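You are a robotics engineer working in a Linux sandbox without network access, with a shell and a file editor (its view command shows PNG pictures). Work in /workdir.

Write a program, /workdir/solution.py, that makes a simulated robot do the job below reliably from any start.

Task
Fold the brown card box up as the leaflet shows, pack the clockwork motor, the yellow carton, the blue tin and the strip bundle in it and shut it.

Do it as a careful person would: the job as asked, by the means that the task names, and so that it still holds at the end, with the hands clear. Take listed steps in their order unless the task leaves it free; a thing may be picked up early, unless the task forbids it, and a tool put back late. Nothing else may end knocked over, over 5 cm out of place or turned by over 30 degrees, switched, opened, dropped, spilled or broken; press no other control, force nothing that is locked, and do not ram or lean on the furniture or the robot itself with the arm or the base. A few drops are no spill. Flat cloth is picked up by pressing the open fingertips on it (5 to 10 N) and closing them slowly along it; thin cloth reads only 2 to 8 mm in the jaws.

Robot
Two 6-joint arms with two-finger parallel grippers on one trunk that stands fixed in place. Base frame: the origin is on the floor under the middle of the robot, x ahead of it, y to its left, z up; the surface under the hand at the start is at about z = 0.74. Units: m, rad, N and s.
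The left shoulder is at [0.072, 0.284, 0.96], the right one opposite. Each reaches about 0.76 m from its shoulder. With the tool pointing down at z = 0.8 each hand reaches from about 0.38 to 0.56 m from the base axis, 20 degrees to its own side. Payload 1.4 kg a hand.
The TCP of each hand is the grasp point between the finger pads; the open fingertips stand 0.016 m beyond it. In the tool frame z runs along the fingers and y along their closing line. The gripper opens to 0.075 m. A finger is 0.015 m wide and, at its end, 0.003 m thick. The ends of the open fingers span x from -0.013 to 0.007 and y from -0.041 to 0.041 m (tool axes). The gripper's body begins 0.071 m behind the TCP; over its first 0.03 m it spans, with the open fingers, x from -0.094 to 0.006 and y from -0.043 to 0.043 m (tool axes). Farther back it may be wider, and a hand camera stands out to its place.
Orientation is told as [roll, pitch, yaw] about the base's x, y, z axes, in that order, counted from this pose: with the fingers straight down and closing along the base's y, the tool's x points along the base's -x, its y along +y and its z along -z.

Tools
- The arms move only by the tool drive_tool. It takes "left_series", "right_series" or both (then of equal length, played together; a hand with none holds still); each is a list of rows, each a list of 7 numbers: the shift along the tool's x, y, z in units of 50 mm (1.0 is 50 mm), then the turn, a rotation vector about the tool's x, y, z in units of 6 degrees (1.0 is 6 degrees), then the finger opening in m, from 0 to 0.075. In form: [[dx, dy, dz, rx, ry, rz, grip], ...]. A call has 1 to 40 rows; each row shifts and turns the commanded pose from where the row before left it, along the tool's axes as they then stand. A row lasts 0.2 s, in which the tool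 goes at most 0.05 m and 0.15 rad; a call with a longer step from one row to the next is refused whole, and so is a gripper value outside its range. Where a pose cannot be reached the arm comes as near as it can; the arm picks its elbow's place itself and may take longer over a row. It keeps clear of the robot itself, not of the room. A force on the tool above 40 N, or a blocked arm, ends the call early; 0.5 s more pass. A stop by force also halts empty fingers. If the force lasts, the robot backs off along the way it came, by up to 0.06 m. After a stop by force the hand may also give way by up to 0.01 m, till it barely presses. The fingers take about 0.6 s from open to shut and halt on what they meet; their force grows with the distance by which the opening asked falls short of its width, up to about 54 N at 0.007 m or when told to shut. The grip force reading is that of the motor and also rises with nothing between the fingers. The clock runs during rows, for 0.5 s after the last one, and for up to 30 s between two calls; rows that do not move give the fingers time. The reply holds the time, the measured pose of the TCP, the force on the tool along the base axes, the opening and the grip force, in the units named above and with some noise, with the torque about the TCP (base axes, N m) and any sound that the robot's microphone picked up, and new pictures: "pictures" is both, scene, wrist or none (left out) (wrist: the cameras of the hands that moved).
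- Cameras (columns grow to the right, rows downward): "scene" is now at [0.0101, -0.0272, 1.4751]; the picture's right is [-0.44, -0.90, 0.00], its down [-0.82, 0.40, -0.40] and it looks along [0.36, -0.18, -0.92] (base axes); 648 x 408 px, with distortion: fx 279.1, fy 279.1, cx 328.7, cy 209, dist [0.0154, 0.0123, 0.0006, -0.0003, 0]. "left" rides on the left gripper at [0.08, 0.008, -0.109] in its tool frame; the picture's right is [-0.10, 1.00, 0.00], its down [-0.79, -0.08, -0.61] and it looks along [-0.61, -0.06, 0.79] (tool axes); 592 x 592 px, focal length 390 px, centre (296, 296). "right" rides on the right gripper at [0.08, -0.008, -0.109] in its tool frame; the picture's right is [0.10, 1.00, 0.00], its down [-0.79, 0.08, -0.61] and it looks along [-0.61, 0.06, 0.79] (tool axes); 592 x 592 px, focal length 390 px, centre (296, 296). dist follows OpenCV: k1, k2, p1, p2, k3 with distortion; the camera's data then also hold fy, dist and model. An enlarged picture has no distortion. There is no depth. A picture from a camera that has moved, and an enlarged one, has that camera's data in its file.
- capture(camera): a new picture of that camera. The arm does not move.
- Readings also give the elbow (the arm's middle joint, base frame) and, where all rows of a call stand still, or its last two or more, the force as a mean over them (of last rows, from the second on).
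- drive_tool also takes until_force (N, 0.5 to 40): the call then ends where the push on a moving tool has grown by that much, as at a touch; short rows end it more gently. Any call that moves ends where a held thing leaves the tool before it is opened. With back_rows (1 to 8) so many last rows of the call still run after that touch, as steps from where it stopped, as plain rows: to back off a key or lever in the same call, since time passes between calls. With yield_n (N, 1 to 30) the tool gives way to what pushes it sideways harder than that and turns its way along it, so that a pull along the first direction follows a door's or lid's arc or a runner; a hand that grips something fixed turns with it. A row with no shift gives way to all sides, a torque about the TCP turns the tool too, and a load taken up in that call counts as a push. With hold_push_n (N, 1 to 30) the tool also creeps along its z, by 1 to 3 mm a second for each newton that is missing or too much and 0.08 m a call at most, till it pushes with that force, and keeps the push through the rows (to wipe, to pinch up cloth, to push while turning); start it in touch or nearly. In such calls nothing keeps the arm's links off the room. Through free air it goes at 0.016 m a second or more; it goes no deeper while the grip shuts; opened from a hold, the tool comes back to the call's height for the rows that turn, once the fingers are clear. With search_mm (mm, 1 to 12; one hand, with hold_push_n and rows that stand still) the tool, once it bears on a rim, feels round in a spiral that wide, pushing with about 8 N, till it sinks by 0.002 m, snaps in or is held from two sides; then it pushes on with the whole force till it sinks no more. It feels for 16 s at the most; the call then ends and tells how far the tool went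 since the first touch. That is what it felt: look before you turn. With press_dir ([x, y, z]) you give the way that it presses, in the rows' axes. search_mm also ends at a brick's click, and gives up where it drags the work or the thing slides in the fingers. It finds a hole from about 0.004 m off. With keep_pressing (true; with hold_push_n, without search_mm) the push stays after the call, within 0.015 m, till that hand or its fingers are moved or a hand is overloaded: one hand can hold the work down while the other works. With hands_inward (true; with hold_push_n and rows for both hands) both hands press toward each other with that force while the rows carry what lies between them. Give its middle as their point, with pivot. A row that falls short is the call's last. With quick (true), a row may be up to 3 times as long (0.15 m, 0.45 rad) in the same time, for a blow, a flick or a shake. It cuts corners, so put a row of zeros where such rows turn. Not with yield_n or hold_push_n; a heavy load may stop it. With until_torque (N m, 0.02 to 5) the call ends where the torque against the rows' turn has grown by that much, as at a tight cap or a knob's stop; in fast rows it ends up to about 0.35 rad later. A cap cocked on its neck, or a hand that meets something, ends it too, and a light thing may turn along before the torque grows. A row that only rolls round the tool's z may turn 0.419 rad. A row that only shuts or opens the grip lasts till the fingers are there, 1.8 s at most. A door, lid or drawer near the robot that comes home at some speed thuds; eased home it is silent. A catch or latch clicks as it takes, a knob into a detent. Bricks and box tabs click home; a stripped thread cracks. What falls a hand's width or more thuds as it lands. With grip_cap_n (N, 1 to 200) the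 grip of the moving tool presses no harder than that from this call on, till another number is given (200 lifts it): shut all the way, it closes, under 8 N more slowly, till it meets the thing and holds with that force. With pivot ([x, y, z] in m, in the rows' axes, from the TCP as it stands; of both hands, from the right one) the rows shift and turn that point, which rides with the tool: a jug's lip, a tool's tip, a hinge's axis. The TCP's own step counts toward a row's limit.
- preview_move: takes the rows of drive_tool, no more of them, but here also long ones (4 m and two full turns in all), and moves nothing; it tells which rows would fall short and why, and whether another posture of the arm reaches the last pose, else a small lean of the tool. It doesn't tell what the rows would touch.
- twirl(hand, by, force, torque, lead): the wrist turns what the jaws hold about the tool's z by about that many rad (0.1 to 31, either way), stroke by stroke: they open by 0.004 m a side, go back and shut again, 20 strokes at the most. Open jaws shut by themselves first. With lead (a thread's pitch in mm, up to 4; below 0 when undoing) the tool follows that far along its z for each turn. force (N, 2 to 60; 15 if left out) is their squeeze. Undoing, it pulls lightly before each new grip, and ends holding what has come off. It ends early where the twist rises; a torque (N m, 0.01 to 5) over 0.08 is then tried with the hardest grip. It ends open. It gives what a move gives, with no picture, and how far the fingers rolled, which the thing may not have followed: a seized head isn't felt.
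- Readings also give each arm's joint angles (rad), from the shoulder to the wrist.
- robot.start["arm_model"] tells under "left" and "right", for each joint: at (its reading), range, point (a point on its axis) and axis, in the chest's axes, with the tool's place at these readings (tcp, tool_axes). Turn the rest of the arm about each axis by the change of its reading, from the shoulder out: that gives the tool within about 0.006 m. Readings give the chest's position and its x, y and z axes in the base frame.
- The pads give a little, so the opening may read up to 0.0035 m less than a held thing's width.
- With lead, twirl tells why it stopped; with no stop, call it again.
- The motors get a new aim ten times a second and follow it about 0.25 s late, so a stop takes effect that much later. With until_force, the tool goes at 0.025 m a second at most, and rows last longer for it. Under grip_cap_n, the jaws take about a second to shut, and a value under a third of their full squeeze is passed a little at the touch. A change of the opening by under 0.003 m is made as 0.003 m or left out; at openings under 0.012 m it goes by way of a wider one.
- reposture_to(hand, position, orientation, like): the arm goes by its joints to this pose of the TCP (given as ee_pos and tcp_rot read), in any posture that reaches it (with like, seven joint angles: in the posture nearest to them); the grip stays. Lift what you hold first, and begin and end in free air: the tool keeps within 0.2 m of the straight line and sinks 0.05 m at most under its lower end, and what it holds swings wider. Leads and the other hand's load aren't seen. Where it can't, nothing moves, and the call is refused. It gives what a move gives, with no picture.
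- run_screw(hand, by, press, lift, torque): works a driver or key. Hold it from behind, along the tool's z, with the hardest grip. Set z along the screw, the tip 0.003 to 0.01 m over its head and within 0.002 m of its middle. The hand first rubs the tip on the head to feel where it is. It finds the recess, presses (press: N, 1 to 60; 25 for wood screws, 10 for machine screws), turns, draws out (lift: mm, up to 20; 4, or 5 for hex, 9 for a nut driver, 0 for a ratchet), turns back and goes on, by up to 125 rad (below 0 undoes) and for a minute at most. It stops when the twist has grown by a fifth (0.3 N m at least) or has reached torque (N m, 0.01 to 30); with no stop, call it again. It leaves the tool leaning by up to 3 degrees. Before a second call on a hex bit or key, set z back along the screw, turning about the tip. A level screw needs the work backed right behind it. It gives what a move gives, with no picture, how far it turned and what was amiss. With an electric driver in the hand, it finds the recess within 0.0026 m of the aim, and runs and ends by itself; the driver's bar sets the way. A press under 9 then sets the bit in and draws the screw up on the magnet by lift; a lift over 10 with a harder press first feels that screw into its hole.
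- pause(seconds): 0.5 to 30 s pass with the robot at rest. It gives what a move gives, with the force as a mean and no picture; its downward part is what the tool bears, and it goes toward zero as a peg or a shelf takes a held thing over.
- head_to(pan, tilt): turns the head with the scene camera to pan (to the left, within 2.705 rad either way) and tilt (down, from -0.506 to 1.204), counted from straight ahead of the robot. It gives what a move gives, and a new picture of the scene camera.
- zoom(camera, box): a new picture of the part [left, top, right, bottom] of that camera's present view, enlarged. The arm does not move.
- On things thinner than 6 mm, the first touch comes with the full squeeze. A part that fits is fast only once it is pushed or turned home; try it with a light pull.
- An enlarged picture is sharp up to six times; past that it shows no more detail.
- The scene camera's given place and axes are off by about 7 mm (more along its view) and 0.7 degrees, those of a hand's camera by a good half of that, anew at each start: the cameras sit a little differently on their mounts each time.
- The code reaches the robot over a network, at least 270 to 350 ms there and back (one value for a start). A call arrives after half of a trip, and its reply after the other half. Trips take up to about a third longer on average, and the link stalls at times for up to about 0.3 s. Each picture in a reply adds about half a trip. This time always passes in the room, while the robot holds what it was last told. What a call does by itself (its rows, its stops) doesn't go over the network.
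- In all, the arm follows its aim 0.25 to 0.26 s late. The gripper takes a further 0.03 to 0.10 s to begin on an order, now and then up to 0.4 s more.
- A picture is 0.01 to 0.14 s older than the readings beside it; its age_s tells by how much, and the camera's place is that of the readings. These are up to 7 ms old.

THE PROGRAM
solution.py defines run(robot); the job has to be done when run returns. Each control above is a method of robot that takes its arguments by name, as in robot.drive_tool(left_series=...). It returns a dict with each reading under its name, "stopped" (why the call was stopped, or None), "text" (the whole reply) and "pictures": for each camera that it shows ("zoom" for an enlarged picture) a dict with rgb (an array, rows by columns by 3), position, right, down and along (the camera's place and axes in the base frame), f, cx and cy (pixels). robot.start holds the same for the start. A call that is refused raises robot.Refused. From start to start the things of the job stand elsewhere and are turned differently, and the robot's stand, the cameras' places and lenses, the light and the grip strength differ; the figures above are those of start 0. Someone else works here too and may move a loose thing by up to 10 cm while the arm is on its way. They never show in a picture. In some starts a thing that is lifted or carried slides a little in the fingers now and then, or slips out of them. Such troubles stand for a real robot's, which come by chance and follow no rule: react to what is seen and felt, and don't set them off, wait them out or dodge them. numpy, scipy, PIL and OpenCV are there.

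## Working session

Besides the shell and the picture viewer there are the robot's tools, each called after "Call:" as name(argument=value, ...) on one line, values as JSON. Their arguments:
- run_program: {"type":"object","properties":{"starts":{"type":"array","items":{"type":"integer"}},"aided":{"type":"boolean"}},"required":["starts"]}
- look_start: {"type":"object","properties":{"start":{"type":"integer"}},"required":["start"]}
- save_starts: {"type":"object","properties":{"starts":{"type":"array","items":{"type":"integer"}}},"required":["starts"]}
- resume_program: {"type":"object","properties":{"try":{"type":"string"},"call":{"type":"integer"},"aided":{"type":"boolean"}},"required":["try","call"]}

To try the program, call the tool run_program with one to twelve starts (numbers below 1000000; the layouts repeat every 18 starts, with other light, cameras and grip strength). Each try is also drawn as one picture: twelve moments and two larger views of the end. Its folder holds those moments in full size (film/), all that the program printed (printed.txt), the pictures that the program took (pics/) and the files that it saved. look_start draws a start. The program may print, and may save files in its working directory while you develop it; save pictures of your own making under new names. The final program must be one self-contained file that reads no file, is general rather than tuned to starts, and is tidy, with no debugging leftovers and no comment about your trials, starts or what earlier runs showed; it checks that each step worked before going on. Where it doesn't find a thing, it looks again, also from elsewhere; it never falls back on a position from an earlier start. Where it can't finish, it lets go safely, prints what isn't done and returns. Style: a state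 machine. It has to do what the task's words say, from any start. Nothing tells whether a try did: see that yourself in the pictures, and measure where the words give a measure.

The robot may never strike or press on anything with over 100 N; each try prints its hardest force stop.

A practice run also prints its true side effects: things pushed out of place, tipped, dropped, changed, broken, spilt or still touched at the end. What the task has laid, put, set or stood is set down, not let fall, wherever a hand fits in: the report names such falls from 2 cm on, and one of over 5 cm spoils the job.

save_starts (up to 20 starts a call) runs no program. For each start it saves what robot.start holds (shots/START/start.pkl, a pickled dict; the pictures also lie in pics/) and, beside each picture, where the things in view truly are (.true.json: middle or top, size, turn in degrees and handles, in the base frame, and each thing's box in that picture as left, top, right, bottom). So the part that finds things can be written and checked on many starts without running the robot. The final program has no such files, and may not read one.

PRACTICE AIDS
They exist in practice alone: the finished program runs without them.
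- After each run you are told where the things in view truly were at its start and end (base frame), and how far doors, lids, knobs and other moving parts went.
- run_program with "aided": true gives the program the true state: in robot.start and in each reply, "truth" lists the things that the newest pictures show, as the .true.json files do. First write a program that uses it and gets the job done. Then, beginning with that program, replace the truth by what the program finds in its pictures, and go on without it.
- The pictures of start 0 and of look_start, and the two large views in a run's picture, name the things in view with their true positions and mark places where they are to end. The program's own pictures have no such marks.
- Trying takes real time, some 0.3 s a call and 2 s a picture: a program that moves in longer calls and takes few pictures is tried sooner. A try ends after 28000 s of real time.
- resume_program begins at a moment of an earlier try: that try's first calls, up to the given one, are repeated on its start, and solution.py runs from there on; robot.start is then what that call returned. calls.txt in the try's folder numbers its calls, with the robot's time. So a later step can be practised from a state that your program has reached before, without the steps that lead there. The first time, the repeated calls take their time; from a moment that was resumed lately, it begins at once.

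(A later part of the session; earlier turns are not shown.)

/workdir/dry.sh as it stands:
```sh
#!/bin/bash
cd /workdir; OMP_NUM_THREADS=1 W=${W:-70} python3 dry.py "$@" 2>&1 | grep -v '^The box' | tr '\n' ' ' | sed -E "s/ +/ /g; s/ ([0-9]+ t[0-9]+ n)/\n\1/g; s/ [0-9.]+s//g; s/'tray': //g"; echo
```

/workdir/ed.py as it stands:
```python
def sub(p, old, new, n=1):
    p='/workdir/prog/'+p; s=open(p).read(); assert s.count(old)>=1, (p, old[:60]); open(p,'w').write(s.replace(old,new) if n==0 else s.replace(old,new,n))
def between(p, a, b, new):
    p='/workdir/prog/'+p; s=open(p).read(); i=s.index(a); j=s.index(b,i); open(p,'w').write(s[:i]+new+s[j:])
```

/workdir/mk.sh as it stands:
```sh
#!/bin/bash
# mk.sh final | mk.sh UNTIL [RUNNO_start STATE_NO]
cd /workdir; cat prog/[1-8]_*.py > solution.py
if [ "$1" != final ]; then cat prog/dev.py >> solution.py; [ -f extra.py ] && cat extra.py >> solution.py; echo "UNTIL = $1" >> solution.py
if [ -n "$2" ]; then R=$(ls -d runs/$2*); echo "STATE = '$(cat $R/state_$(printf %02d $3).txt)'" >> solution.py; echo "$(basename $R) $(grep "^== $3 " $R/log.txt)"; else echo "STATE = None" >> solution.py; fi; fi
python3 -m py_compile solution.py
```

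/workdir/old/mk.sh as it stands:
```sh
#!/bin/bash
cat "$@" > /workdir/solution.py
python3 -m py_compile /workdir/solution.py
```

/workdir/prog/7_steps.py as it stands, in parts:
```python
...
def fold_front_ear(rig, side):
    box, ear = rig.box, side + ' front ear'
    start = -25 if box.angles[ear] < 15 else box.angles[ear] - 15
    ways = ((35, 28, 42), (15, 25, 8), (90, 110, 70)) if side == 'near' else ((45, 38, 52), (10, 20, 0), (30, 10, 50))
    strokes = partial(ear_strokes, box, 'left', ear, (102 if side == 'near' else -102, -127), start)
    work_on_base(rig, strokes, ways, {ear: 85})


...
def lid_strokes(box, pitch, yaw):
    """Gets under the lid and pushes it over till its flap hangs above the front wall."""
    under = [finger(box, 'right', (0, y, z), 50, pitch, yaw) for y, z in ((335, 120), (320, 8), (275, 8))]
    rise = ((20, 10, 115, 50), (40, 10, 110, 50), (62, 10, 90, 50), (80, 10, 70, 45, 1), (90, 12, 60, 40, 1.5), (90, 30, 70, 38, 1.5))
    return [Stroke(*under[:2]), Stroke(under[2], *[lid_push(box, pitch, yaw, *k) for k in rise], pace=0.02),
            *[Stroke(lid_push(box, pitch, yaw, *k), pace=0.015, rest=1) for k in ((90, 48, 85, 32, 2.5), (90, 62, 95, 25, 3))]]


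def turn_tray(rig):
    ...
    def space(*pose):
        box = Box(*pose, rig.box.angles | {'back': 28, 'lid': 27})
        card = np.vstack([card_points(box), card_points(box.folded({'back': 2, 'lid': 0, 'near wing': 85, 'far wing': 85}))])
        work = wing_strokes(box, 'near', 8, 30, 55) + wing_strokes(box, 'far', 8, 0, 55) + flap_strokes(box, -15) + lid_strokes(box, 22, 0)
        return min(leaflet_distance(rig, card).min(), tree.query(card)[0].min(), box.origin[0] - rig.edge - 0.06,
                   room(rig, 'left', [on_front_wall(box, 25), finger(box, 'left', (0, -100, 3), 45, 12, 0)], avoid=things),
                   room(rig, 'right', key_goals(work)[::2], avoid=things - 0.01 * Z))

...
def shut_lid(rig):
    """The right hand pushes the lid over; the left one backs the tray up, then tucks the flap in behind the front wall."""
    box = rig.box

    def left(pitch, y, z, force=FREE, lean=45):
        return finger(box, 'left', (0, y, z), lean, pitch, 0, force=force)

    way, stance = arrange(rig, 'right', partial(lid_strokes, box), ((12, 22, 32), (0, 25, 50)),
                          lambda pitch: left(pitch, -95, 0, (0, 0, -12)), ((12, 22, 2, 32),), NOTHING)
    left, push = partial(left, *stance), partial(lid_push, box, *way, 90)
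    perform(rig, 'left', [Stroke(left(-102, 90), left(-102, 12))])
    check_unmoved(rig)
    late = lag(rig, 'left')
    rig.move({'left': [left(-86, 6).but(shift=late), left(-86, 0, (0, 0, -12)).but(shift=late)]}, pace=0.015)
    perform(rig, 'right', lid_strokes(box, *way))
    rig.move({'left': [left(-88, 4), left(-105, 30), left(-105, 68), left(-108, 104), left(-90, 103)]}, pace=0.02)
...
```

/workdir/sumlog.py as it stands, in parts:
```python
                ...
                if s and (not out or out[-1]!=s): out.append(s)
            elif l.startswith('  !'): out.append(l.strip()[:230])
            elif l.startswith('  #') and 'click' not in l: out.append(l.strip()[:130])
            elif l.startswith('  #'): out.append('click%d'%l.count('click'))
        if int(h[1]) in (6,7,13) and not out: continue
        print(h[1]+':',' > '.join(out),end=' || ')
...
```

```bash
cd /workdir && python3 - <<'E'
from ed import *
sub('7_steps.py', "((35, 28, 42), (15, 25, 8), (90, 110, 70)) if", "((35, 28, 42), (15, 25, 8, 0), (90, 110, 70, 130)) if")
sub('7_steps.py', "((12, 22, 32), (0, 25, 50)),", "((12, 22, 2, 32, -8), (0, 25, 50)),")
sub('7_steps.py', "lid_strokes(box, 22, 0)", "lid_strokes(box, 12, 0)")
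E
./mk.sh 99; ./dry.sh 0 8 13 16
```

```text
0 t907 n343 {'[0.39, 0.0, 160] 13'} 1:!arrange:rbody@14 [28] -9 22:!arrange:rbody@1 [-8, 50] -6 22:!! {rbody: -4} call 329
8 t879 n332 {'[0.41, 0.035, 160] 25'} 1:!arrange:rbody@14 [35] -7
13 t942 n355 {'[0.37, 0.035, 160] 9'} 1:!arrange:rbody@14 [28] -6 4:!arrange:lbody@1 [35, 0, 90] -6 5:!arrange:lleaf@1 [38, 20, 50] -1 15:!arrange:rbody@1 [8, 0, 55] -6 15:!! {rbody: -2} call 252 22:!arrange:rbody@1 [12, 0] -21 22:!! {rbody: -17} call 341 22:!! {rbody: -17} call 342
16 t942 n355 {'[0.39, 0.035, 160] 20'} 1:!arrange:rbody@14 [42] -6 1:!! {rbody: -2} call 36 1:!! {rbody: -1} call 37 4:!arrange:lbody@1 [35, 0, 90] -6 21:!pack right [ 198. -368. -123.] None (180, 16, 8) 36 42 30 room -5 8 0 22:!arrange:rbody@1 [-8, 50] -6 22:!! {rbody: -3} call 341 
```

Call:
run_program(starts=[0,1,2,8,13,16], aided=true)

```text
start 0: the program ran to its end; ended at 1103 s after 463 calls; force stops 0; side effects: none; picture: runs/068_start0/film.png
truly, at the start (base frame, m): brown card box middle [0.297, -0.152, 0.741], turned -154.0 degrees; clockwork motor middle [0.271, -0.538, 0.751], turned 14.0 degrees; brown card box inside top [0.298, -0.154, 0.743], turned -154.0 degrees; yellow carton middle [0.513, 0.089, 0.751], turned 65.0 degrees; blue tin middle [0.27, 0.194, 0.751], turned 128.0 degrees; strip bundle middle [0.391, -0.526, 0.748], turned 58.0 degrees; brown card box wall top middle [0.237, -0.026, 0.741], turned to -0.0 degrees (shut 90.0, open 0.0); brown card box front wall middle [0.25, -0.054, 0.741], turned to -0.0 degrees (shut 90.0, open 0.0); brown card box inner wall middle [0.223, 0.002, 0.741], turned to -0.0 degrees (shut 90.0, open 0.0); brown card box right lid wing middle [0.293, -0.395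, 0.741], turned to 0.0 degrees (shut 90.0, open 0.0); brown card box lid middle [0.389, -0.345, 0.741], turned to 0.0 degrees (shut 90.0, open 0.0); brown card box left front ear middle [0.358, -0.004, 0.741], turned to -0.0 degrees (shut 90.0, open 0.0); brown card box right back ear middle [0.236, -0.301, 0.741], turned to 0.0 degrees (shut 90.0, open 0.0); brown card box back wall middle [0.344, -0.251, 0.741], turned to -0.0 degrees (shut 90.0, open 0.0); brown card box lid flap middle [0.432, -0.434, 0.741], turned to 0.0 degrees (shut 90.0, open 0.0); brown card box left side middle [0.405, -0.101, 0.741], turned to 0.0 degrees (shut 90.0, open 0.0)
truly, at the end (base frame, m): brown card box middle [0.427, 0.078, 0.741], turned 152.0 degrees; clockwork motor middle [0.271, -0.538, 0.751], turned 14.0 degrees; brown card box inside top [0.426, 0.077, 0.743], turned 152.0 degrees; yellow carton middle [0.572, 0.114, 0.751], turned 78.0 degrees; blue tin middle [0.27, 0.206, 0.751], turned 139.0 degrees; strip bundle middle [0.391, -0.526, 0.748], turned 58.0 degrees; brown card box wall top middle [0.464, 0.148, 0.797], turned to 86.7 degrees (shut 90.0, open 0.0); brown card box lid flap middle [0.308, -0.144, 0.89], turned to -2.7 degrees (shut 90.0, open 0.0); brown card box right side middle [0.346, 0.121, 0.769], turned to 89.5 degrees (shut 90.0, open 0.0); brown card box front wall middle [0.465, 0.15, 0.769], turned to 89.5 degrees (shut 90.0, open 0.0); brown card box inner wall middle [0.462, 0.144, 0.77], turned to 92.5 degrees (shut 90.0, open 0.0); brown card box right back ear middle [0.336, 0.04, 0.769], turned to 92.4 degrees (shut 90.0, open 0.0); brown card box left lid wing middle [0.435, -0.137, 0.82], turned to 1.2 degrees (shut 90.0, open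 0.0); leaflet middle [0.653, -0.301, 0.873], turned -95.0 degrees; brown card box right lid wing middle [0.243, -0.036, 0.819], turned to 0.1 degrees (shut 90.0, open 0.0); brown card box lid middle [0.34, -0.085, 0.817], turned to 28.4 degrees (shut 90.0, open 0.0)
truly, parts that move: brown card box wall top turns from 90 (shut) to 0 (open) degrees: -0 at the start, -0 to 96.9 on the way, 86.7 at the end; brown card box front wall turns from 90 (shut) to 0 (open) degrees: -0 at the start, -5 to 90.7 on the way, 89.5 at the end; brown card box inner wall turns from 90 (shut) to 0 (open) degrees: -0 at the start, -0 to 102 on the way, 92.5 at the end; brown card box right lid wing turns from 90 (shut) to 0 (open) degrees: 0 at the start, 0 to 0.1 on the way, 0.1 at the end; brown card box lid turns from 90 (shut) to 0 (open) degrees: 0 at the start, -0.7 to 64.2 on the way, 28.4 at the end; brown card box left front ear turns from 90 (shut) to 0 (open) degrees: -0 at the start, -28.2 to 146.9 on the way, 89.6 at the end; brown card box right back ear turns from 90 (shut) to 0 (open) degrees: 0 at the start, -29.3 to 160.8 on the way, 92.4 at the end; brown card box back wall turns from 90 (shut) to 0 (open) degrees: -0 at the start, -0.2 to 20.5 on the way, 19.6 at the end
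raise the near side: a move was cut short: out of reach
fold the near front ear: the hand was held up on its way
fold the near front ear: the hand was held up on its way
fold the near wing: a move was cut short: out of reach
fold the near wing: a move was cut short: out of reach
fold the near wing: a move was cut short: out of reach
fold the near wing: a move was cut short: out of reach
fold the near wing: a move was cut short: out of reach
Not done: fold the near wing, fold the far wing, fold the flap, pack the clockwork motor, pack the yellow carton, pack the blue tin, pack the strip bundle, shut the lid.

start 1: the program ran to its end; ended at 1111 s after 472 calls; force stops 0; side effects: none; picture: runs/068_start1/film.png
truly, at the start (base frame, m): brown card box middle [0.48, 0.067, 0.741], turned -151.0 degrees; clockwork motor middle [0.62, -0.383, 0.751], turned -99.0 degrees; brown card box inside top [0.481, 0.065, 0.743], turned -151.0 degrees; yellow carton middle [0.379, 0.463, 0.751], turned 79.0 degrees; blue tin middle [0.398, 0.375, 0.751], turned 35.0 degrees; strip bundle middle [0.5, -0.328, 0.748], turned -72.0 degrees; brown card box inner wall middle [0.396, 0.215, 0.741], turned to -0.0 degrees (shut 90.0, open 0.0); brown card box wall top middle [0.411, 0.189, 0.741], turned to -0.0 degrees (shut 90.0, open 0.0); brown card box front wall middle [0.426, 0.162, 0.741], turned to -0.0 degrees (shut 90.0, open 0.0); brown card box right front ear middle [0.323, 0.102, 0.741], turned to -0.0 degrees (shut 90.0, open 0.0); brown card box right back ear middle [0.429, -0.086, 0.741], turned to 0.0 degrees (shut 90.0, open 0.0); brown card box right side middle [0.376, 0.008, 0.741], turned to 0.0 degrees (shut 90.0, open 0.0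); brown card box left front ear middle [0.531, 0.219, 0.741], turned to -0.0 degrees (shut 90.0, open 0.0); brown card box right lid wing middle [0.492, -0.175, 0.741], turned to 0.0 degrees (shut 90.0, open 0.0); brown card box back wall middle [0.534, -0.029, 0.741], turned to -0.0 degrees (shut 90.0, open 0.0); brown card box left side middle [0.584, 0.125, 0.741], turned to 0.0 degrees (shut 90.0, open 0.0)
truly, at the end (base frame, m): blue tin middle [0.388, 0.047, 0.754], turned 31.0 degrees; brown card box wall top middle [0.468, 0.136, 0.797], turned to 88.0 degrees (shut 90.0, open 0.0); brown card box right side middle [0.352, 0.106, 0.769], turned to 89.7 degrees (shut 90.0, open 0.0); brown card box right lid wing middle [0.354, 0.1, 0.772], turned to 88.1 degrees (shut 90.0, open 0.0); brown card box front wall middle [0.47, 0.139, 0.769], turned to 89.5 degrees (shut 90.0, open 0.0); brown card box inner wall middle [0.467, 0.133, 0.77], turned to 91.2 degrees (shut 90.0, open 0.0); brown card box lid flap middle [0.465, 0.129, 0.767], turned to 86.1 degrees (shut 90.0, open 0.0); brown card box lid middle [0.432, 0.06, 0.793], turned to 93.8 degrees (shut 90.0, open 0.0); brown card box right back ear middle [0.344, 0.023, 0.769], turned to 90.6 degrees (shut 90.0, open 0.0)
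truly, parts that move: brown card box inner wall turns from 90 (shut) to 0 (open) degrees: -0 at the start, -0 to 101.3 on the way, 91.2 at the end; brown card box wall top turns from 90 (shut) to 0 (open) degrees: -0 at the start, -0 to 96.6 on the way, 88 at the end; brown card box front wall turns from 90 (shut) to 0 (open) degrees: -0 at the start, -0 to 90.3 on the way, 89.5 at the end; brown card box right front ear turns from 90 (shut) to 0 (open) degrees: -0 at the start, -35 to 152.2 on the way, 89.6 at the end; brown card box right back ear turns from 90 (shut) to 0 (open) degrees: 0 at the start, -34.9 to 160.2 on the way, 90.6 at the end; brown card box right side turns from 90 (shut) to 0 (open) degrees: 0 at the start, -0.9 to 148.8 on the way, 89.7 at the end; brown card box left front ear turns from 90 (shut) to 0 (open) degrees: -0 at the start, -34.5 to 146.2 on the way, 89.6 at the end; brown card box right lid wing turns from 90 (shut) to 0 (open) degrees: 0 at the start, 0 to 144.7 on the way, 88.1 at the end
The box is folded, packed and shut.

start 2: the program ran to its end; ended at 707 s after 307 calls; force stops 0; side effects: none; picture: runs/068_start2/film.png
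truly, at the start (base frame, m): brown card box middle [0.449, -0.075, 0.741], turned -172.0 degrees; clockwork motor middle [0.658, -0.474, 0.751], turned 61.0 degrees; brown card box inside top [0.449, -0.077, 0.743], turned -172.0 degrees; yellow carton middle [0.69, 0.099, 0.751], turned -100.0 degrees; blue tin middle [0.521, 0.272, 0.751], turned 71.0 degrees; strip bundle middle [0.493, -0.555, 0.748], turned -41.0 degrees; brown card box right front ear middle [0.316, 0.015, 0.741], turned to -0.0 degrees (shut 90.0, open 0.0); brown card box right side middle [0.331, -0.092, 0.741], turned to 0.0 degrees (shut 90.0, open 0.0); brown card box right back ear middle [0.346, -0.198, 0.741], turned to 0.0 degrees (shut 90.0, open 0.0); brown card box wall top middle [0.43, 0.064, 0.741], turned to -0.0 degrees (shut 90.0, open 0.0); brown card box front wall middle [0.434, 0.033, 0.741], turned to -0.0 degrees (shut 90.0, open 0.0); brown card box inner wall middle [0.425, 0.094, 0.741], turned to -0.0 degrees (shut 90.0, open 0.0); brown card box right lid wing middle [0.372, -0.305, 0.741], turned to 0.0 degrees (shut 90.0, open 0.0); brown card box back wall middle [0.465, -0.183, 0.741], turned to -0.0 degrees (shut 90.0, open 0.0); brown card box lid middle [0.479, -0.286, 0.741], turned to 0.0 degrees (shut 90.0, open 0.0); brown card box lid flap middle [0.493, -0.385, 0.741], turned to 0.0 degrees (shut 90.0, open 0.0)
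truly, at the end (base frame, m): brown card box middle [0.417, -0.007, 0.741], turned -179.0 degrees; clockwork motor middle [0.658, -0.474, 0.751], turned 61.0 degrees; brown card box inside top [0.417, -0.009, 0.743], turned -179.0 degrees; yellow carton middle [0.69, 0.099, 0.751], turned -100.0 degrees; blue tin middle [0.521, 0.272, 0.751], turned 71.0 degrees; strip bundle middle [0.493, -0.555, 0.748], turned -41.0 degrees; brown card box lid flap middle [0.422, -0.32, 0.743], turned to 0.6 degrees (shut 90.0, open 0.0); brown card box wall top middle [0.416, 0.071, 0.798], turned to 69.6 degrees (shut 90.0, open 0.0); brown card box front wall middle [0.416, 0.074, 0.769], turned to 89.8 degrees (shut 90.0, open 0.0); brown card box inner wall middle [0.416, 0.067, 0.772], turned to 108.7 degrees (shut 90.0, open 0.0); brown card box right lid wing middle [0.312, -0.226, 0.743], turned to 0.0 degrees (shut 90.0, open 0.0); brown card box left front ear middle [0.479, 0.072, 0.77], turned to 89.6 degrees (shut 90.0, open 0.0); brown card box lid middle [0.421, -0.22, 0.743], turned to -1.8 degrees (shut 90.0, open 0.0); brown card box right side middle [0.325, -0.009, 0.769], turned to 88.4 degrees (shut 90.0, open 0.0); brown card box left lid wing middle [0.529, -0.222, 0.743], turned to 1.2 degrees (shut 90.0, open 0.0); brown card box right back ear middle [0.315, -0.114, 0.769], turned to -22.5 degrees (shut 90.0, open 0.0)
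truly, parts that move: brown card box right front ear turns from 90 (shut) to 0 (open) degrees: -0 at the start, -47.2 to 155 on the way, 89.6 at the end; brown card box right side turns from 90 (shut) to 0 (open) degrees: 0 at the start, 0 to 152 on the way, 88.4 at the end; brown card box right back ear turns from 90 (shut) to 0 (open) degrees: 0 at the start, -47.2 to 0 on the way, -22.5 at the end; brown card box wall top turns from 90 (shut) to 0 (open) degrees: -0 at the start, -0 to 97 on the way, 69.6 at the end; brown card box front wall turns from 90 (shut) to 0 (open) degrees: -0 at the start, -0 to 90.4 on the way, 89.8 at the end; brown card box inner wall turns from 90 (shut) to 0 (open) degrees: -0 at the start, -0 to 109.9 on the way, 108.7 at the end; brown card box right lid wing turns from 90 (shut) to 0 (open) degrees: 0 at the start, 0 to 0 on the way, 0 at the end; brown card box back wall turns from 90 (shut) to 0 (open) degrees: -0 at the start, -0 to 18.2 on the way, 1.7 at the end
Not done: fold the inner wall, press the tabs home, fold the near back ear, fold the far back ear, raise the back wall, turn the tray, fold the near wing, fold the far wing, fold the flap, pack the clockwork motor, pack the yellow carton, pack the blue tin, pack the strip bundle, shut the lid.

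start 8: the program ran to its end; ended at 557 s after 216 calls; force stops 0; side effects: none; picture: runs/068_start8/film.png
truly, at the start (base frame, m): brown card box middle [0.35, -0.035, 0.741], turned -172.0 degrees; clockwork motor middle [0.425, -0.527, 0.751], turned 76.0 degrees; brown card box inside top [0.35, -0.037, 0.743], turned -172.0 degrees; yellow carton middle [0.348, 0.237, 0.751], turned -16.0 degrees; blue tin middle [0.436, 0.315, 0.751], turned 154.0 degrees; strip bundle middle [0.287, -0.477, 0.748], turned 47.0 degrees; brown card box right front ear middle [0.217, 0.055, 0.741], turned to -0.0 degrees (shut 90.0, open 0.0); brown card box front wall middle [0.335, 0.073, 0.741], turned to -0.0 degrees (shut 90.0, open 0.0); brown card box wall top middle [0.33, 0.104, 0.741], turned to -0.0 degrees (shut 90.0, open 0.0); brown card box inner wall middle [0.326, 0.134, 0.741], turned to -0.0 degrees (shut 90.0, open 0.0); brown card box right side middle [0.231, -0.052, 0.741], turned to 0.0 degrees (shut 90.0, open 0.0); brown card box right lid wing middle [0.272, -0.265, 0.741], turned to 0.0 degrees (shut 90.0, open 0.0); brown card box lid middle [0.379, -0.247, 0.741], turned to 0.0 degrees (shut 90.0, open 0.0); brown card box back wall middle [0.364, -0.144, 0.741], turned to -0.0 degrees (shut 90.0, open 0.0); brown card box right back ear middle [0.246, -0.158, 0.741], turned to 0.0 degrees (shut 90.0, open 0.0); brown card box left front ear middle [0.453, 0.088, 0.741], turned to -0.0 degrees (shut 90.0, open 0.0)
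truly, at the end (base frame, m): brown card box middle [0.393, -0.081, 0.742], turned -178.0 degrees; clockwork motor middle [0.425, -0.527, 0.751], turned 76.0 degrees; brown card box inside top [0.393, -0.082, 0.743], turned -178.0 degrees; yellow carton middle [0.348, 0.237, 0.751], turned -16.0 degrees; blue tin middle [0.436, 0.315, 0.751], turned 154.0 degrees; strip bundle middle [0.287, -0.477, 0.748], turned 47.0 degrees; brown card box lid flap middle [0.403, -0.393, 0.744], turned to 0.2 degrees (shut 90.0, open 0.0); brown card box right lid wing middle [0.292, -0.301, 0.743], turned to 0.0 degrees (shut 90.0, open 0.0); brown card box lid middle [0.4, -0.294, 0.743], turned to -0.8 degrees (shut 90.0, open 0.0); brown card box right back ear middle [0.297, -0.191, 0.768], turned to -12.1 degrees (shut 90.0, open 0.0); brown card box left lid wing middle [0.508, -0.294, 0.744], turned to 1.3 degrees (shut 90.0, open 0.0); brown card box inner wall middle [0.388, 0.09, 0.742], turned to 0.2 degrees (shut 90.0, open 0.0); brown card box back wall middle [0.397, -0.19, 0.742], turned to 1.3 degrees (shut 90.0, open 0.0); brown card box left back ear middle [0.496, -0.184, 0.768], turned to -12.8 degrees (shut 90.0, open 0.0); brown card box wall top middle [0.389, 0.059, 0.742], turned to 1.3 degrees (shut 90.0, open 0.0); brown card box right front ear middle [0.298, 0.024, 0.769], turned to 3.7 degrees (shut 90.0, open 0.0)
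truly, parts that move: brown card box right front ear turns from 90 (shut) to 0 (open) degrees: -0 at the start, -28 to 8.6 on the way, 3.7 at the end; brown card box front wall turns from 90 (shut) to 0 (open) degrees: -0 at the start, -2.6 to 1.5 on the way, -0 at the end; brown card box wall top turns from 90 (shut) to 0 (open) degrees: -0 at the start, -0.1 to 1.9 on the way, 1.3 at the end; brown card box inner wall turns from 90 (shut) to 0 (open) degrees: -0 at the start, -0 to 0.2 on the way, 0.2 at the end; brown card box right side turns from 90 (shut) to 0 (open) degrees: 0 at the start, 0 to 147 on the way, 85.3 at the end; brown card box right lid wing turns from 90 (shut) to 0 (open) degrees: 0 at the start, 0 to 0.1 on the way, 0 at the end; brown card box lid turns from 90 (shut) to 0 (open) degrees: 0 at the start, -1 to 2 on the way, -0.8 at the end; brown card box back wall turns from 90 (shut) to 0 (open) degrees: -0 at the start, -0 to 16.3 on the way, 1.3 at the end
raise the near side: the jaws did not get the card
fold the near front ear: the hand was held up on its way
fold the near front ear: the hand was held up on its way
fold the near front ear: the hand was held up on its way
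fold the near front ear: the hand was held up on its way
fold the near front ear: the hand was held up on its way
Not done: fold the near front ear, fold the far front ear, right the far side, right the near side, raise the front wall, fold the inner wall, press the tabs home, fold the near back ear, fold the far back ear, raise the back wall, turn the tray, fold the near wing, fold the far wing, fold the flap, pack the clockwork motor, pack the yellow carton, pack the blue tin, pack the strip bundle, shut the lid.

start 13: the program ran to its end; ended at 697 s after 290 calls; force stops 2, the hardest at 40 N; side effects: none; picture: runs/068_start13/film.png
truly, at the start (base frame, m): brown card box middle [0.294, 0.02, 0.741], turned -167.0 degrees; clockwork motor middle [0.274, -0.438, 0.751], turned -30.0 degrees; brown card box inside top [0.294, 0.019, 0.743], turned -167.0 degrees; yellow carton middle [0.433, 0.264, 0.751], turned -171.0 degrees; blue tin middle [0.311, 0.328, 0.751], turned 4.0 degrees; brown card box lid middle [0.343, -0.187, 0.741], turned to 0.0 degrees (shut 90.0, open 0.0); brown card box lid flap middle [0.366, -0.284, 0.741], turned to 0.0 degrees (shut 90.0, open 0.0); brown card box right lid wing middle [0.239, -0.216, 0.741], turned to 0.0 degrees (shut 90.0, open 0.0); brown card box front wall middle [0.268, 0.127, 0.741], turned to -0.0 degrees (shut 90.0, open 0.0); brown card box left lid wing middle [0.449, -0.165, 0.741], turned to 0.0 degrees (shut 90.0, open 0.0); brown card box back wall middle [0.319, -0.086, 0.741], turned to -0.0 degrees (shut 90.0, open 0.0); brown card box wall top middle [0.261, 0.157, 0.741], turned to -0.0 degrees (shut 90.0, open 0.0); brown card box right back ear middle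 [0.203, -0.112, 0.741], turned to 0.0 degrees (shut 90.0, open 0.0); brown card box inner wall middle [0.254, 0.186, 0.741], turned to -0.0 degrees (shut 90.0, open 0.0); brown card box right side middle [0.178, -0.007, 0.741], turned to 0.0 degrees (shut 90.0, open 0.0); brown card box left front ear middle [0.385, 0.152, 0.741], turned to -0.0 degrees (shut 90.0, open 0.0)
truly, at the end (base frame, m): brown card box middle [0.351, -0.009, 0.741], turned -178.0 degrees; clockwork motor middle [0.274, -0.438, 0.751], turned -30.0 degrees; brown card box inside top [0.351, -0.011, 0.743], turned -178.0 degrees; yellow carton middle [0.433, 0.264, 0.751], turned -171.0 degrees; blue tin middle [0.311, 0.328, 0.751], turned 4.0 degrees; strip bundle middle [0.183, -0.458, 0.748], turned 129.0 degrees; brown card box lid flap middle [0.361, -0.322, 0.744], turned to 0.5 degrees (shut 90.0, open 0.0); brown card box inner wall middle [0.345, 0.161, 0.743], turned to 1.1 degrees (shut 90.0, open 0.0); brown card box lid middle [0.358, -0.222, 0.743], turned to -0.8 degrees (shut 90.0, open 0.0); brown card box right lid wing middle [0.25, -0.229, 0.743], turned to 0.1 degrees (shut 90.0, open 0.0); brown card box wall top middle [0.346, 0.131, 0.742], turned to 1.1 degrees (shut 90.0, open 0.0); brown card box right front ear middle [0.247, 0.094, 0.768], turned to -11.6 degrees (shut 90.0, open 0.0); brown card box left lid wing middle [0.466, -0.222, 0.744], turned to 1.3 degrees (shut 90.0, open 0.0); brown card box front wall middle [0.347, 0.1, 0.742], turned to 0.0 degrees (shut 90.0, open 0.0); brown card box left front ear middle [0.451, 0.1, 0.769], turned to -22.3 degrees (shut 90.0, open 0.0); brown card box right back ear middle [0.254, -0.119, 0.768], turned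 to -11.6 degrees (shut 90.0, open 0.0)
truly, parts that move: brown card box lid turns from 90 (shut) to 0 (open) degrees: 0 at the start, -1.3 to 0 on the way, -0.8 at the end; brown card box lid flap turns from 90 (shut) to 0 (open) degrees: 0 at the start, 0 to 0.5 on the way, 0.5 at the end; brown card box right lid wing turns from 90 (shut) to 0 (open) degrees: 0 at the start, 0 to 0.1 on the way, 0.1 at the end; brown card box front wall turns from 90 (shut) to 0 (open) degrees: -0 at the start, -0 to 3.1 on the way, 0 at the end; brown card box left lid wing turns from 90 (shut) to 0 (open) degrees: 0 at the start, 0 to 1.4 on the way, 1.3 at the end; brown card box back wall turns from 90 (shut) to 0 (open) degrees: -0 at the start, -0 to 22 on the way, 1.3 at the end; brown card box wall top turns from 90 (shut) to 0 (open) degrees: -0 at the start, -0 to 1.3 on the way, 1.1 at the end; brown card box right back ear turns from 90 (shut) to 0 (open) degrees: 0 at the start, -27.9 to 0 on the way, -11.6 at the end
raise the near side: a move was cut short: stopped in row 3 (right hand): the force on the tool passed its limit at 40 N (the readings are from after the stop); the commanded pose is now the measured one
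raise the near side: a move was cut short: stopped in row 3 (right hand): the force on the tool passed its limit at 40 N (the readings are from after the stop); the commanded pose is now the measured one
raise the near side: a move was cut short: out of reach
raise the near side: a move was cut short: out of reach
fold the near front ear: a move was cut short: out of reach
fold the near front ear: a move was cut short: out of reach
fold the near front ear: a move was cut short: out of reach
fold the near front ear: a move was cut short: out of reach
fold the near front ear: a move was cut short: out of reach
Not done: fold the near front ear, fold the far front ear, right the far side, right the near side, raise the front wall, fold the inner wall, press the tabs home, fold the near back ear, fold the far back ear, raise the back wall, turn the tray, fold the near wing, fold the far wing, fold the flap, pack the clockwork motor, pack the yellow carton, pack the blue tin, pack the strip bundle, shut the lid.

start 16: the program ran to its end; ended at 1466 s after 609 calls; force stops 1, the hardest at 113 N; side effects: none; picture: runs/068_start16/film.png
truly, at the start (base frame, m): brown card box middle [0.267, -0.003, 0.741], turned -161.0 degrees; clockwork motor middle [0.311, -0.465, 0.751], turned -18.0 degrees; brown card box inside top [0.267, -0.005, 0.743], turned -161.0 degrees; yellow carton middle [0.507, 0.234, 0.751], turned -34.0 degrees; blue tin middle [0.284, 0.291, 0.751], turned 38.0 degrees; strip bundle middle [0.198, -0.368, 0.748], turned -123.0 degrees; brown card box lid flap middle [0.37, -0.298, 0.741], turned to 0.0 degrees (shut 90.0, open 0.0); brown card box lid middle [0.338, -0.204, 0.741], turned to 0.0 degrees (shut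 90.0, open 0.0); brown card box front wall middle [0.231, 0.1, 0.741], turned to -0.0 degrees (shut 90.0, open 0.0); brown card box left lid wing middle [0.441, -0.172, 0.741], turned to 0.0 degrees (shut 90.0, open 0.0); brown card box wall top middle [0.22, 0.129, 0.741], turned to -0.0 degrees (shut 90.0, open 0.0); brown card box left side middle [0.379, 0.037, 0.741], turned to 0.0 degrees (shut 90.0, open 0.0); brown card box left front ear middle [0.343, 0.138, 0.741], turned to -0.0 degrees (shut 90.0, open 0.0); brown card box inner wall middle [0.21, 0.158, 0.741], turned to -0.0 degrees (shut 90.0, open 0.0); brown card box right side middle [0.154, -0.043, 0.741], turned to 0.0 degrees (shut 90.0, open 0.0); brown card box right lid wing middle [0.237, -0.243, 0.741], turned to 0.0 degrees (shut 90.0, open 0.0)
truly, at the end (base frame, m): brown card box middle [0.398, 0.056, 0.741], turned 162.0 degrees; clockwork motor middle [0.311, -0.465, 0.751], turned -18.0 degrees; brown card box inside top [0.397, 0.054, 0.743], turned 162.0 degrees; yellow carton middle [0.507, 0.234, 0.751], turned -34.0 degrees; blue tin middle [0.284, 0.291, 0.751], turned 38.0 degrees; strip bundle middle [0.198, -0.368, 0.748], turned -123.0 degrees; brown card box lid flap middle [0.318, -0.19, 0.882], turned to -5.3 degrees (shut 90.0, open 0.0); brown card box wall top middle [0.422, 0.13, 0.797], turned to 85.9 degrees (shut 90.0, open 0.0); brown card box front wall middle [0.423, 0.133, 0.769], turned to 89.5 degrees (shut 90.0, open 0.0); brown card box inner wall middle [0.421, 0.127, 0.77], turned to 93.3 degrees (shut 90.0, open 0.0); brown card box left lid wing middle [0.442, -0.158, 0.815], turned to 1.1 degrees (shut 90.0, open 0.0); brown card box lid middle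 [0.34, -0.123, 0.813], turned to 28.6 degrees (shut 90.0, open 0.0); brown card box right side middle [0.311, 0.084, 0.769], turned to 89.3 degrees (shut 90.0, open 0.0); brown card box right lid wing middle [0.236, -0.092, 0.815], turned to 0.0 degrees (shut 90.0, open 0.0)
truly, parts that move: brown card box lid flap turns from 90 (shut) to 0 (open) degrees: 0 at the start, -20.6 to 5 on the way, -5.3 at the end; brown card box lid turns from 90 (shut) to 0 (open) degrees: 0 at the start, -0.5 to 68.1 on the way, 28.6 at the end; brown card box front wall turns from 90 (shut) to 0 (open) degrees: -0 at the start, -6 to 90.5 on the way, 89.5 at the end; brown card box left lid wing turns from 90 (shut) to 0 (open) degrees: 0 at the start, 0 to 1.4 on the way, 1.1 at the end; brown card box wall top turns from 90 (shut) to 0 (open) degrees: -0 at the start, -0 to 96.8 on the way, 85.9 at the end; brown card box left side turns from 90 (shut) to 0 (open) degrees: 0 at the start, 0 to 155.5 on the way, 89.9 at the end; brown card box left front ear turns from 90 (shut) to 0 (open) degrees: -0 at the start, -58.5 to 151 on the way, 89.6 at the end; brown card box inner wall turns from 90 (shut) to 0 (open) degrees: -0 at the start, -0 to 109.5 on the way, 93.3 at the end
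raise the near side: a move was cut short: out of reach
fold the near front ear: the hand was held up on its way
fold the near front ear: the hand was held up on its way
fold the near front ear: the hand was held up on its way
press the tabs home: a move was cut short: stopped in row 15 (left hand): the force on the tool passed its limit at 113 N (the readings are from after the stop); the commanded pose is now the measured one
press the tabs home: the tabs do not go into their slots
fold the near wing: a move was cut short: out of reach
fold the near wing: a move was cut short: out of reach
fold the near wing: a move was cut short: out of reach
fold the near wing: a move was cut short: out of reach
fold the near wing: a move was cut short: out of reach
Not done: fold the near wing, fold the far wing, fold the flap, pack the clockwork motor, pack the yellow carton, pack the blue tin, pack the strip bundle, shut the lid.
```

```bash
cd /workdir; sed -i "s/out.append(re.sub(r'array|.*$/pass/; s/l.strip()\[:230\]/l.strip()[:110]/; s/elif l.startswith('  #') and 'click' not in l: out.append(l.strip()\[:130\])/elif l.startswith('  #') and 'click' not in l: out.append(l.strip()[:100])/; s/in (6,7,13) and not out/in range(99) and not out/" sumlog.py; python3 sumlog.py 68
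```

```text
##### 068_start0
1: room: edge 0.150 wall 0.42 leaflet [0.54, -0.325, -6.0]  > NS1 FS0 > 358,-38,190 > 375,-18,185 > !choose arrange:rbody@14 [28] -6 0.1s > # right hand out of reach, approached as far as the arm can: row 4 (row 4: the arm would meet the ro > !FAIL raise the near side a move was cut short: out of reach > NS5 FS4 > 383,-13,183 > !choose arrange:rbody@14 [28] -1 0.1s > NS74 FS18 || 2: NS68 FS16 > NS68 FS86 || 3: NS68 FS87 > NS98(85) FS88 || 4: NS84 NFE-12 > !FAIL fold the near front ear the hand was held up on its way > NS84 NFE2 > !FAIL fold the near front ear the hand was held up on its way > NS84 NFE2 > NS98 NFE86 || 5: FS88 FFE-13 > !choose arrange:lavoid@1 [38, 10, 10] -1 0.4s > FS79 FFE84 || 8: FW0 WT0 > FW46 WT21 || 9: FW38 WT33 IW1 > !ODD right [  0.5   0.7 -18.1] [-0.5, 0.0, 0.5] > !ODD right [  0.5   0.7 -18.1] [-0.4, 0.4, 0.3] > !ODD right [  0.5   0.7 -18.2] [-0.2, 0.2, -0.6] > !ODD right [  0.5   0.7 -18.1] [-0.4, -0.6, 0.5] > !ODD right [  2.2   3.4 -14.5] [0.5, 0.2, -0.7] > !sync r 8 -6 -17 -> -1 0 -0 > FW90 WT95(79) IW92 || 10: click2 || 11: NBE-12 > NBE92 || 12: FBE-12 > FBE109 || 13: BW0 LID-0 > BW20 LID29 || 15: BW20 LID29 NWG0 > !choose arrange:rbody@1 [8, 0, 55] -6 0.3s > # right hand out of reach, approached as far as the arm can: row 4 (row 4: the arm would meet the ro > !FAIL fold the near wing a move was cut short: out of reach > BW20 LID28 NWG1 > !choose arrange:rbody@1 [8, 0, 55] -6 0.3s > # right hand out of reach, approached as far as the arm can: row 3 (row 3: the arm would meet the ro > !FAIL fold the near wing a move was cut short: out of reach > BW16 LID32 NWG4 > !choose arrange:rbody@1 [8, 0, 55] -6 0.3s > # right hand out of reach, approached as far as the arm can: row 3 (row 3: the arm would meet the ro > !FAIL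 fold the near wing a move was cut short: out of reach > BW16 LID32 NWG4 > !choose arrange:rbody@1 [8, 0, 55] -6 0.3s > # right hand out of reach, approached as far as the arm can: row 3 (row 3: the arm would meet the ro > !FAIL fold the near wing a move was cut short: out of reach > BW16 LID32 NWG2 > !choose arrange:rbody@1 [8, 0, 55] -6 0.3s > # right hand out of reach, approached as far as the arm can: row 3 (row 3: the arm would meet the ro > !FAIL fold the near wing a move was cut short: out of reach > BW16 LID32 NWG3 || END

##### 068_start1
1: room: edge 0.288 wall 0.62 leaflet [0.73, 0.07, 13.5]  > NS8 FS0 > 426,-63,190 > 411,-85,184 > !choose arrange:rbody@14 [35] 2 0.1s > NS72 FS16 || 2: NS72 FS16 > NS72 FS88 || 3: NS72 FS88 > NS84 FS92 || 4: NS85 NFE-16 > NS80 NFE88 || 5: FS92 FFE-14 > FS82 FFE93 || 8: FW0 WT0 > FW38 WT34 || 9: FW39 WT33 IW0 > !ODD right [ -0.2   0.5 -17.9] [-0.1, -0.8, -0.2] > !ODD right [ -0.2   0.5 -17.9] [0.5, -0.3, 0.1] > !ODD right [ -0.2   0.5 -17.9] [-0.4, 0.0, 0.3] > !ODD right [ -0.2   0.5 -17.9] [0.6, 0.3, 0.1] > !ODD right [  2.    3.1 -15.3] [2.9, 1.0, 0.8] > !sync r 3 -9 -2 -> -1 0 0 > FW92 WT90(79) IW96 || 10: click2 || 11: NBE-14 > NBE94 || 12: FBE-14 > FBE96 || 13: BW0 LID-2 > BW18 LID32 || 15: BW18 LID30 NWG4 > BW18 LID32 NWG86 || 16: BW18 LID32 FWG-2 > BW18 LID32 FWG90 || 17: BW18 LID32 FL-1 > BW4 LID10 FL80 || 18: BW4 LID10 > BW8 LID8 || 19: BW7 LID9 || 20: BW6 LID10 || 21: BW6 LID10 > BW2 LID16 || 22: BW2 LID15 > !choose arrange:rbody@1 [-8, 50] -7 0.1s > BW88 LID90 || END

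##### 068_start13
1: room: edge 0.150 wall 0.53 leaflet [0.555, -0.03, 13.5]  > NS0 FS0 > 360,-23,185 > 370,-30,182 > !choose arrange:rbody@14 [35] -7 0.1s > !ODD left [ -2.2  -0.7 -18.4] [1.0, -0.7, 0.4] > # stopped in row 3 (right hand): the force on the tool passed its limit at 40 N (the readings are fr > !FAIL raise the near side a move was cut short: stopped in row 3 (right hand): the force on the tool passed it > !ODD left [  2.5  -3.9 -18.1] [2.9, -2.5, -0.5] > !sync l -5 9 -16 -> -1 0 -0 > NS6 FS0 > 370,-31,182 > !choose arrange:rbody@14 [35] -7 0.1s > !ODD left [ -2.1  -0.7 -18.5] [1.5, -1.2, 0.1] > # stopped in row 3 (right hand): the force on the tool passed its limit at 40 N (the readings are fr > !FAIL raise the near side a move was cut short: stopped in row 3 (right hand): the force on the tool passed it > !ODD left [  2.   -3.6 -17.5] [1.6, -1.1, -1.7] > !sync l -4 14 -16 -> -1 -0 -1 > NS6 FS0 > !choose arrange:rbody@14 [35] -6 0.1s > # right hand out of reach, approached as far as the arm can: row 3 (row 3: the arm would meet the ro > !FAIL raise the near side a move was cut short: out of reach > NS8 FS4 > !choose arrange:rbody@14 [35] -6 0.1s > # right hand out of reach, approached as far as the arm can: row 4 (row 4: the arm would meet the ro > !FAIL raise the near side a move was cut short: out of reach > NS9 FS9 > !choose arrange:rbody@14 [35] -6 0.1s > NS66 FS12 || 2: NS66 FS13 > NS66 FS90 || 3: NS66 FS90 > NS98 FS91 || 4: NS82 NFE-12 > !choose arrange:lbody@1 [35, 8, 90] -10 0.4s > # left hand out of reach, approached as far as the arm can: row 3 (row 3: the arm would meet the rob > !FAIL fold the near front ear a move was cut short: out of reach > NS82 NFE-12 > !choose arrange:lbody@1 [35, 8, 90] -10 0.4s > # left hand out of reach, approached as far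 as the arm can: row 2 (row 2: the arm would meet the rob > !FAIL fold the near front ear a move was cut short: out of reach > NS82 NFE-12 > !choose arrange:lbody@1 [35, 8, 90] -10 0.4s > # left hand out of reach, approached as far as the arm can: row 2 (row 2: the arm would meet the rob > !FAIL fold the near front ear a move was cut short: out of reach > NS82 NFE-12 > !choose arrange:lbody@1 [35, 8, 90] -10 0.4s > # left hand out of reach, approached as far as the arm can: row 2 (row 2: the arm would meet the rob > !FAIL fold the near front ear a move was cut short: out of reach > NS82 NFE-12 > !choose arrange:lbody@1 [35, 8, 90] -10 0.4s > # left hand out of reach, approached as far as the arm can: row 3 (row 3: the arm would meet the rob > !FAIL fold the near front ear a move was cut short: out of reach > NS82 NFE-12 || END

##### 068_start16
1: room: edge 0.150 wall 0.54 leaflet [0.53, -0.05, -4.5]  > NS2 FS0 > 357,26,186 > 363,28,184 > 367,29,183 > 369,29,183 > 369,29,182 > !choose arrange:rbody@14 [35] -7 0.1s > # right hand out of reach, approached as far as the arm can: row 3 (row 3: the arm would meet the ro > !FAIL raise the near side a move was cut short: out of reach > NS2 FS2 > 373,29,182 > !choose arrange:rbody@14 [35] -6 0.1s > NS74 FS18 || 2: NS68 FS14 > NS67 FS92 m6 || 3: NS67 FS92 m6 > NS85 FS90 m6 || 4: NS84 NFE-12 m6 > !choose arrange:lbody@1 [28, 0, 90] 1 0.4s > !FAIL fold the near front ear the hand was held up on its way > NS84 NFE1 m6 > !FAIL fold the near front ear the hand was held up on its way > NS84 NFE8 m6 > !FAIL fold the near front ear the hand was held up on its way > NS84 NFE16 m6 > NS80 NFE89 m6 || 5: FS90 FFE-30 > FS84 FFE88 || 8: FW0 WT0 > FW47 WT6 || 9: FW47 WT6 IW0 > FW92 WT94(70) IW94(109) || 10: # stopped in row 15 (left hand): the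 force on the tool passed its limit at 113 N (the readings are f > !FAIL press the tabs home a move was cut short: stopped in row 15 (left hand): the force on the tool passed it > !FAIL press the tabs home the tabs do not go into their slots > FW92 WT94(70) IW95(107) > FW92 WT94(75) IW94(104) > click2 || 11: NBE-12 > NBE86 || 12: FBE-30 > FBE95 || 13: BW0 LID0 > BW17 LID31 || 15: BW17 LID29 NWG4 > !choose arrange:rbody@1 [8, 15, 55] -6 0.3s > # right hand out of reach, approached as far as the arm can: row 3 (row 3: the arm would meet the ro > !FAIL fold the near wing a move was cut short: out of reach > BW17 LID28 NWG4 > !choose arrange:rbody@1 [8, 15, 55] -6 0.3s > # right hand out of reach, approached as far as the arm can: row 3 (row 3: the arm would meet the ro > !FAIL fold the near wing a move was cut short: out of reach > BW17 LID28 NWG4 > !choose arrange:rbody@1 [8, 15, 55] -6 0.3s > # right hand out of reach, approached as far as the arm can: row 3 (row 3: the arm would meet the ro > !FAIL fold the near wing a move was cut short: out of reach > BW17 LID28 NWG4 > !choose arrange:rbody@1 [8, 15, 55] -6 0.3s > # right hand out of reach, approached as far as the arm can: row 3 (row 3: the arm would meet the ro > !FAIL fold the near wing a move was cut short: out of reach > BW16 LID28 NWG4 > !choose arrange:rbody@1 [8, 15, 55] -6 0.3s > # right hand out of reach, approached as far as the arm can: row 3 (row 3: the arm would meet the ro > !FAIL fold the near wing a move was cut short: out of reach > BW16 LID28 NWG4 || END

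##### 068_start2
1: room: edge 0.273 wall 0.43 leaflet [0.725, -0.205, -6.0]  > NS4 FS0 > 401,-20,183 > 395,-12,181 > !choose arrange:rbody@14 [35] 1 0.1s > NS68 FS18 || 2: NS67 FS16 > NS67 FS87 || 3: NS67 FS87 > NS86 FS86 || 4: NS86 NFE-21 > NS78 NFE88 || 5: FS86 FFE-8 > FS78 FFE86 || 8: FW0 WT4 > FW44 WT24 || 9: FW44 WT25 IW-0 > !ODD right [  0.7   0.9 -19.9] [0.3, -0.2, 0.0] > !ODD right [  0.7   0.9 -19.9] [-0.8, -0.4, 0.7] > !ODD right [  0.7   0.9 -19.9] [0.2, 0.6, 1.0] > !ODD right [  0.7   0.9 -19.9] [-0.1, -1.0, 0.6] > !ODD right [  0.7   0.9 -19.9] [0.3, 0.5, 0.3] > !ODD right [  3.3   4.2 -16.9] [-1.2, 0.0, -0.8] > !sync r 10 -10 -19 -> 0 -0 -0 > FW90 WT94(70) IW12(109) > FW92 WT26(70) IW88(109) > FW91 WT38(70) IW77(109) > FW91 WT95(70) IW10(109) > FW90 WT62 IW50(109) || END

##### 068_start8
1: room: edge 0.150 wall 0.48 leaflet [0.54, -0.075, 1.5]  > NS4 FS0 > 368,-63,183 > 372,-69,181 > !choose arrange:rbody@14 [35] -6 0.1s > !FAIL raise the near side the jaws did not get the card > NS5 FS0 > !choose arrange:rbody@14 [28] -6 0.1s > NS67 FS21 || 2: NS67 FS22 > !choose arrange:lleaf@1 [-25, 20, 10, 105] -2 0.9s > NS67 FS88 || 3: NS67 FS88 > NS98 FS88 || 4: NS84 NFE-12 > !FAIL fold the near front ear the hand was held up on its way > NS84 NFE2 > !FAIL fold the near front ear the hand was held up on its way > NS84 NFE2 > !FAIL fold the near front ear the hand was held up on its way > NS84 NFE2 > !FAIL fold the near front ear the hand was held up on its way > NS84 NFE3 > !FAIL fold the near front ear the hand was held up on its way > NS84 NFE3 || END
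```

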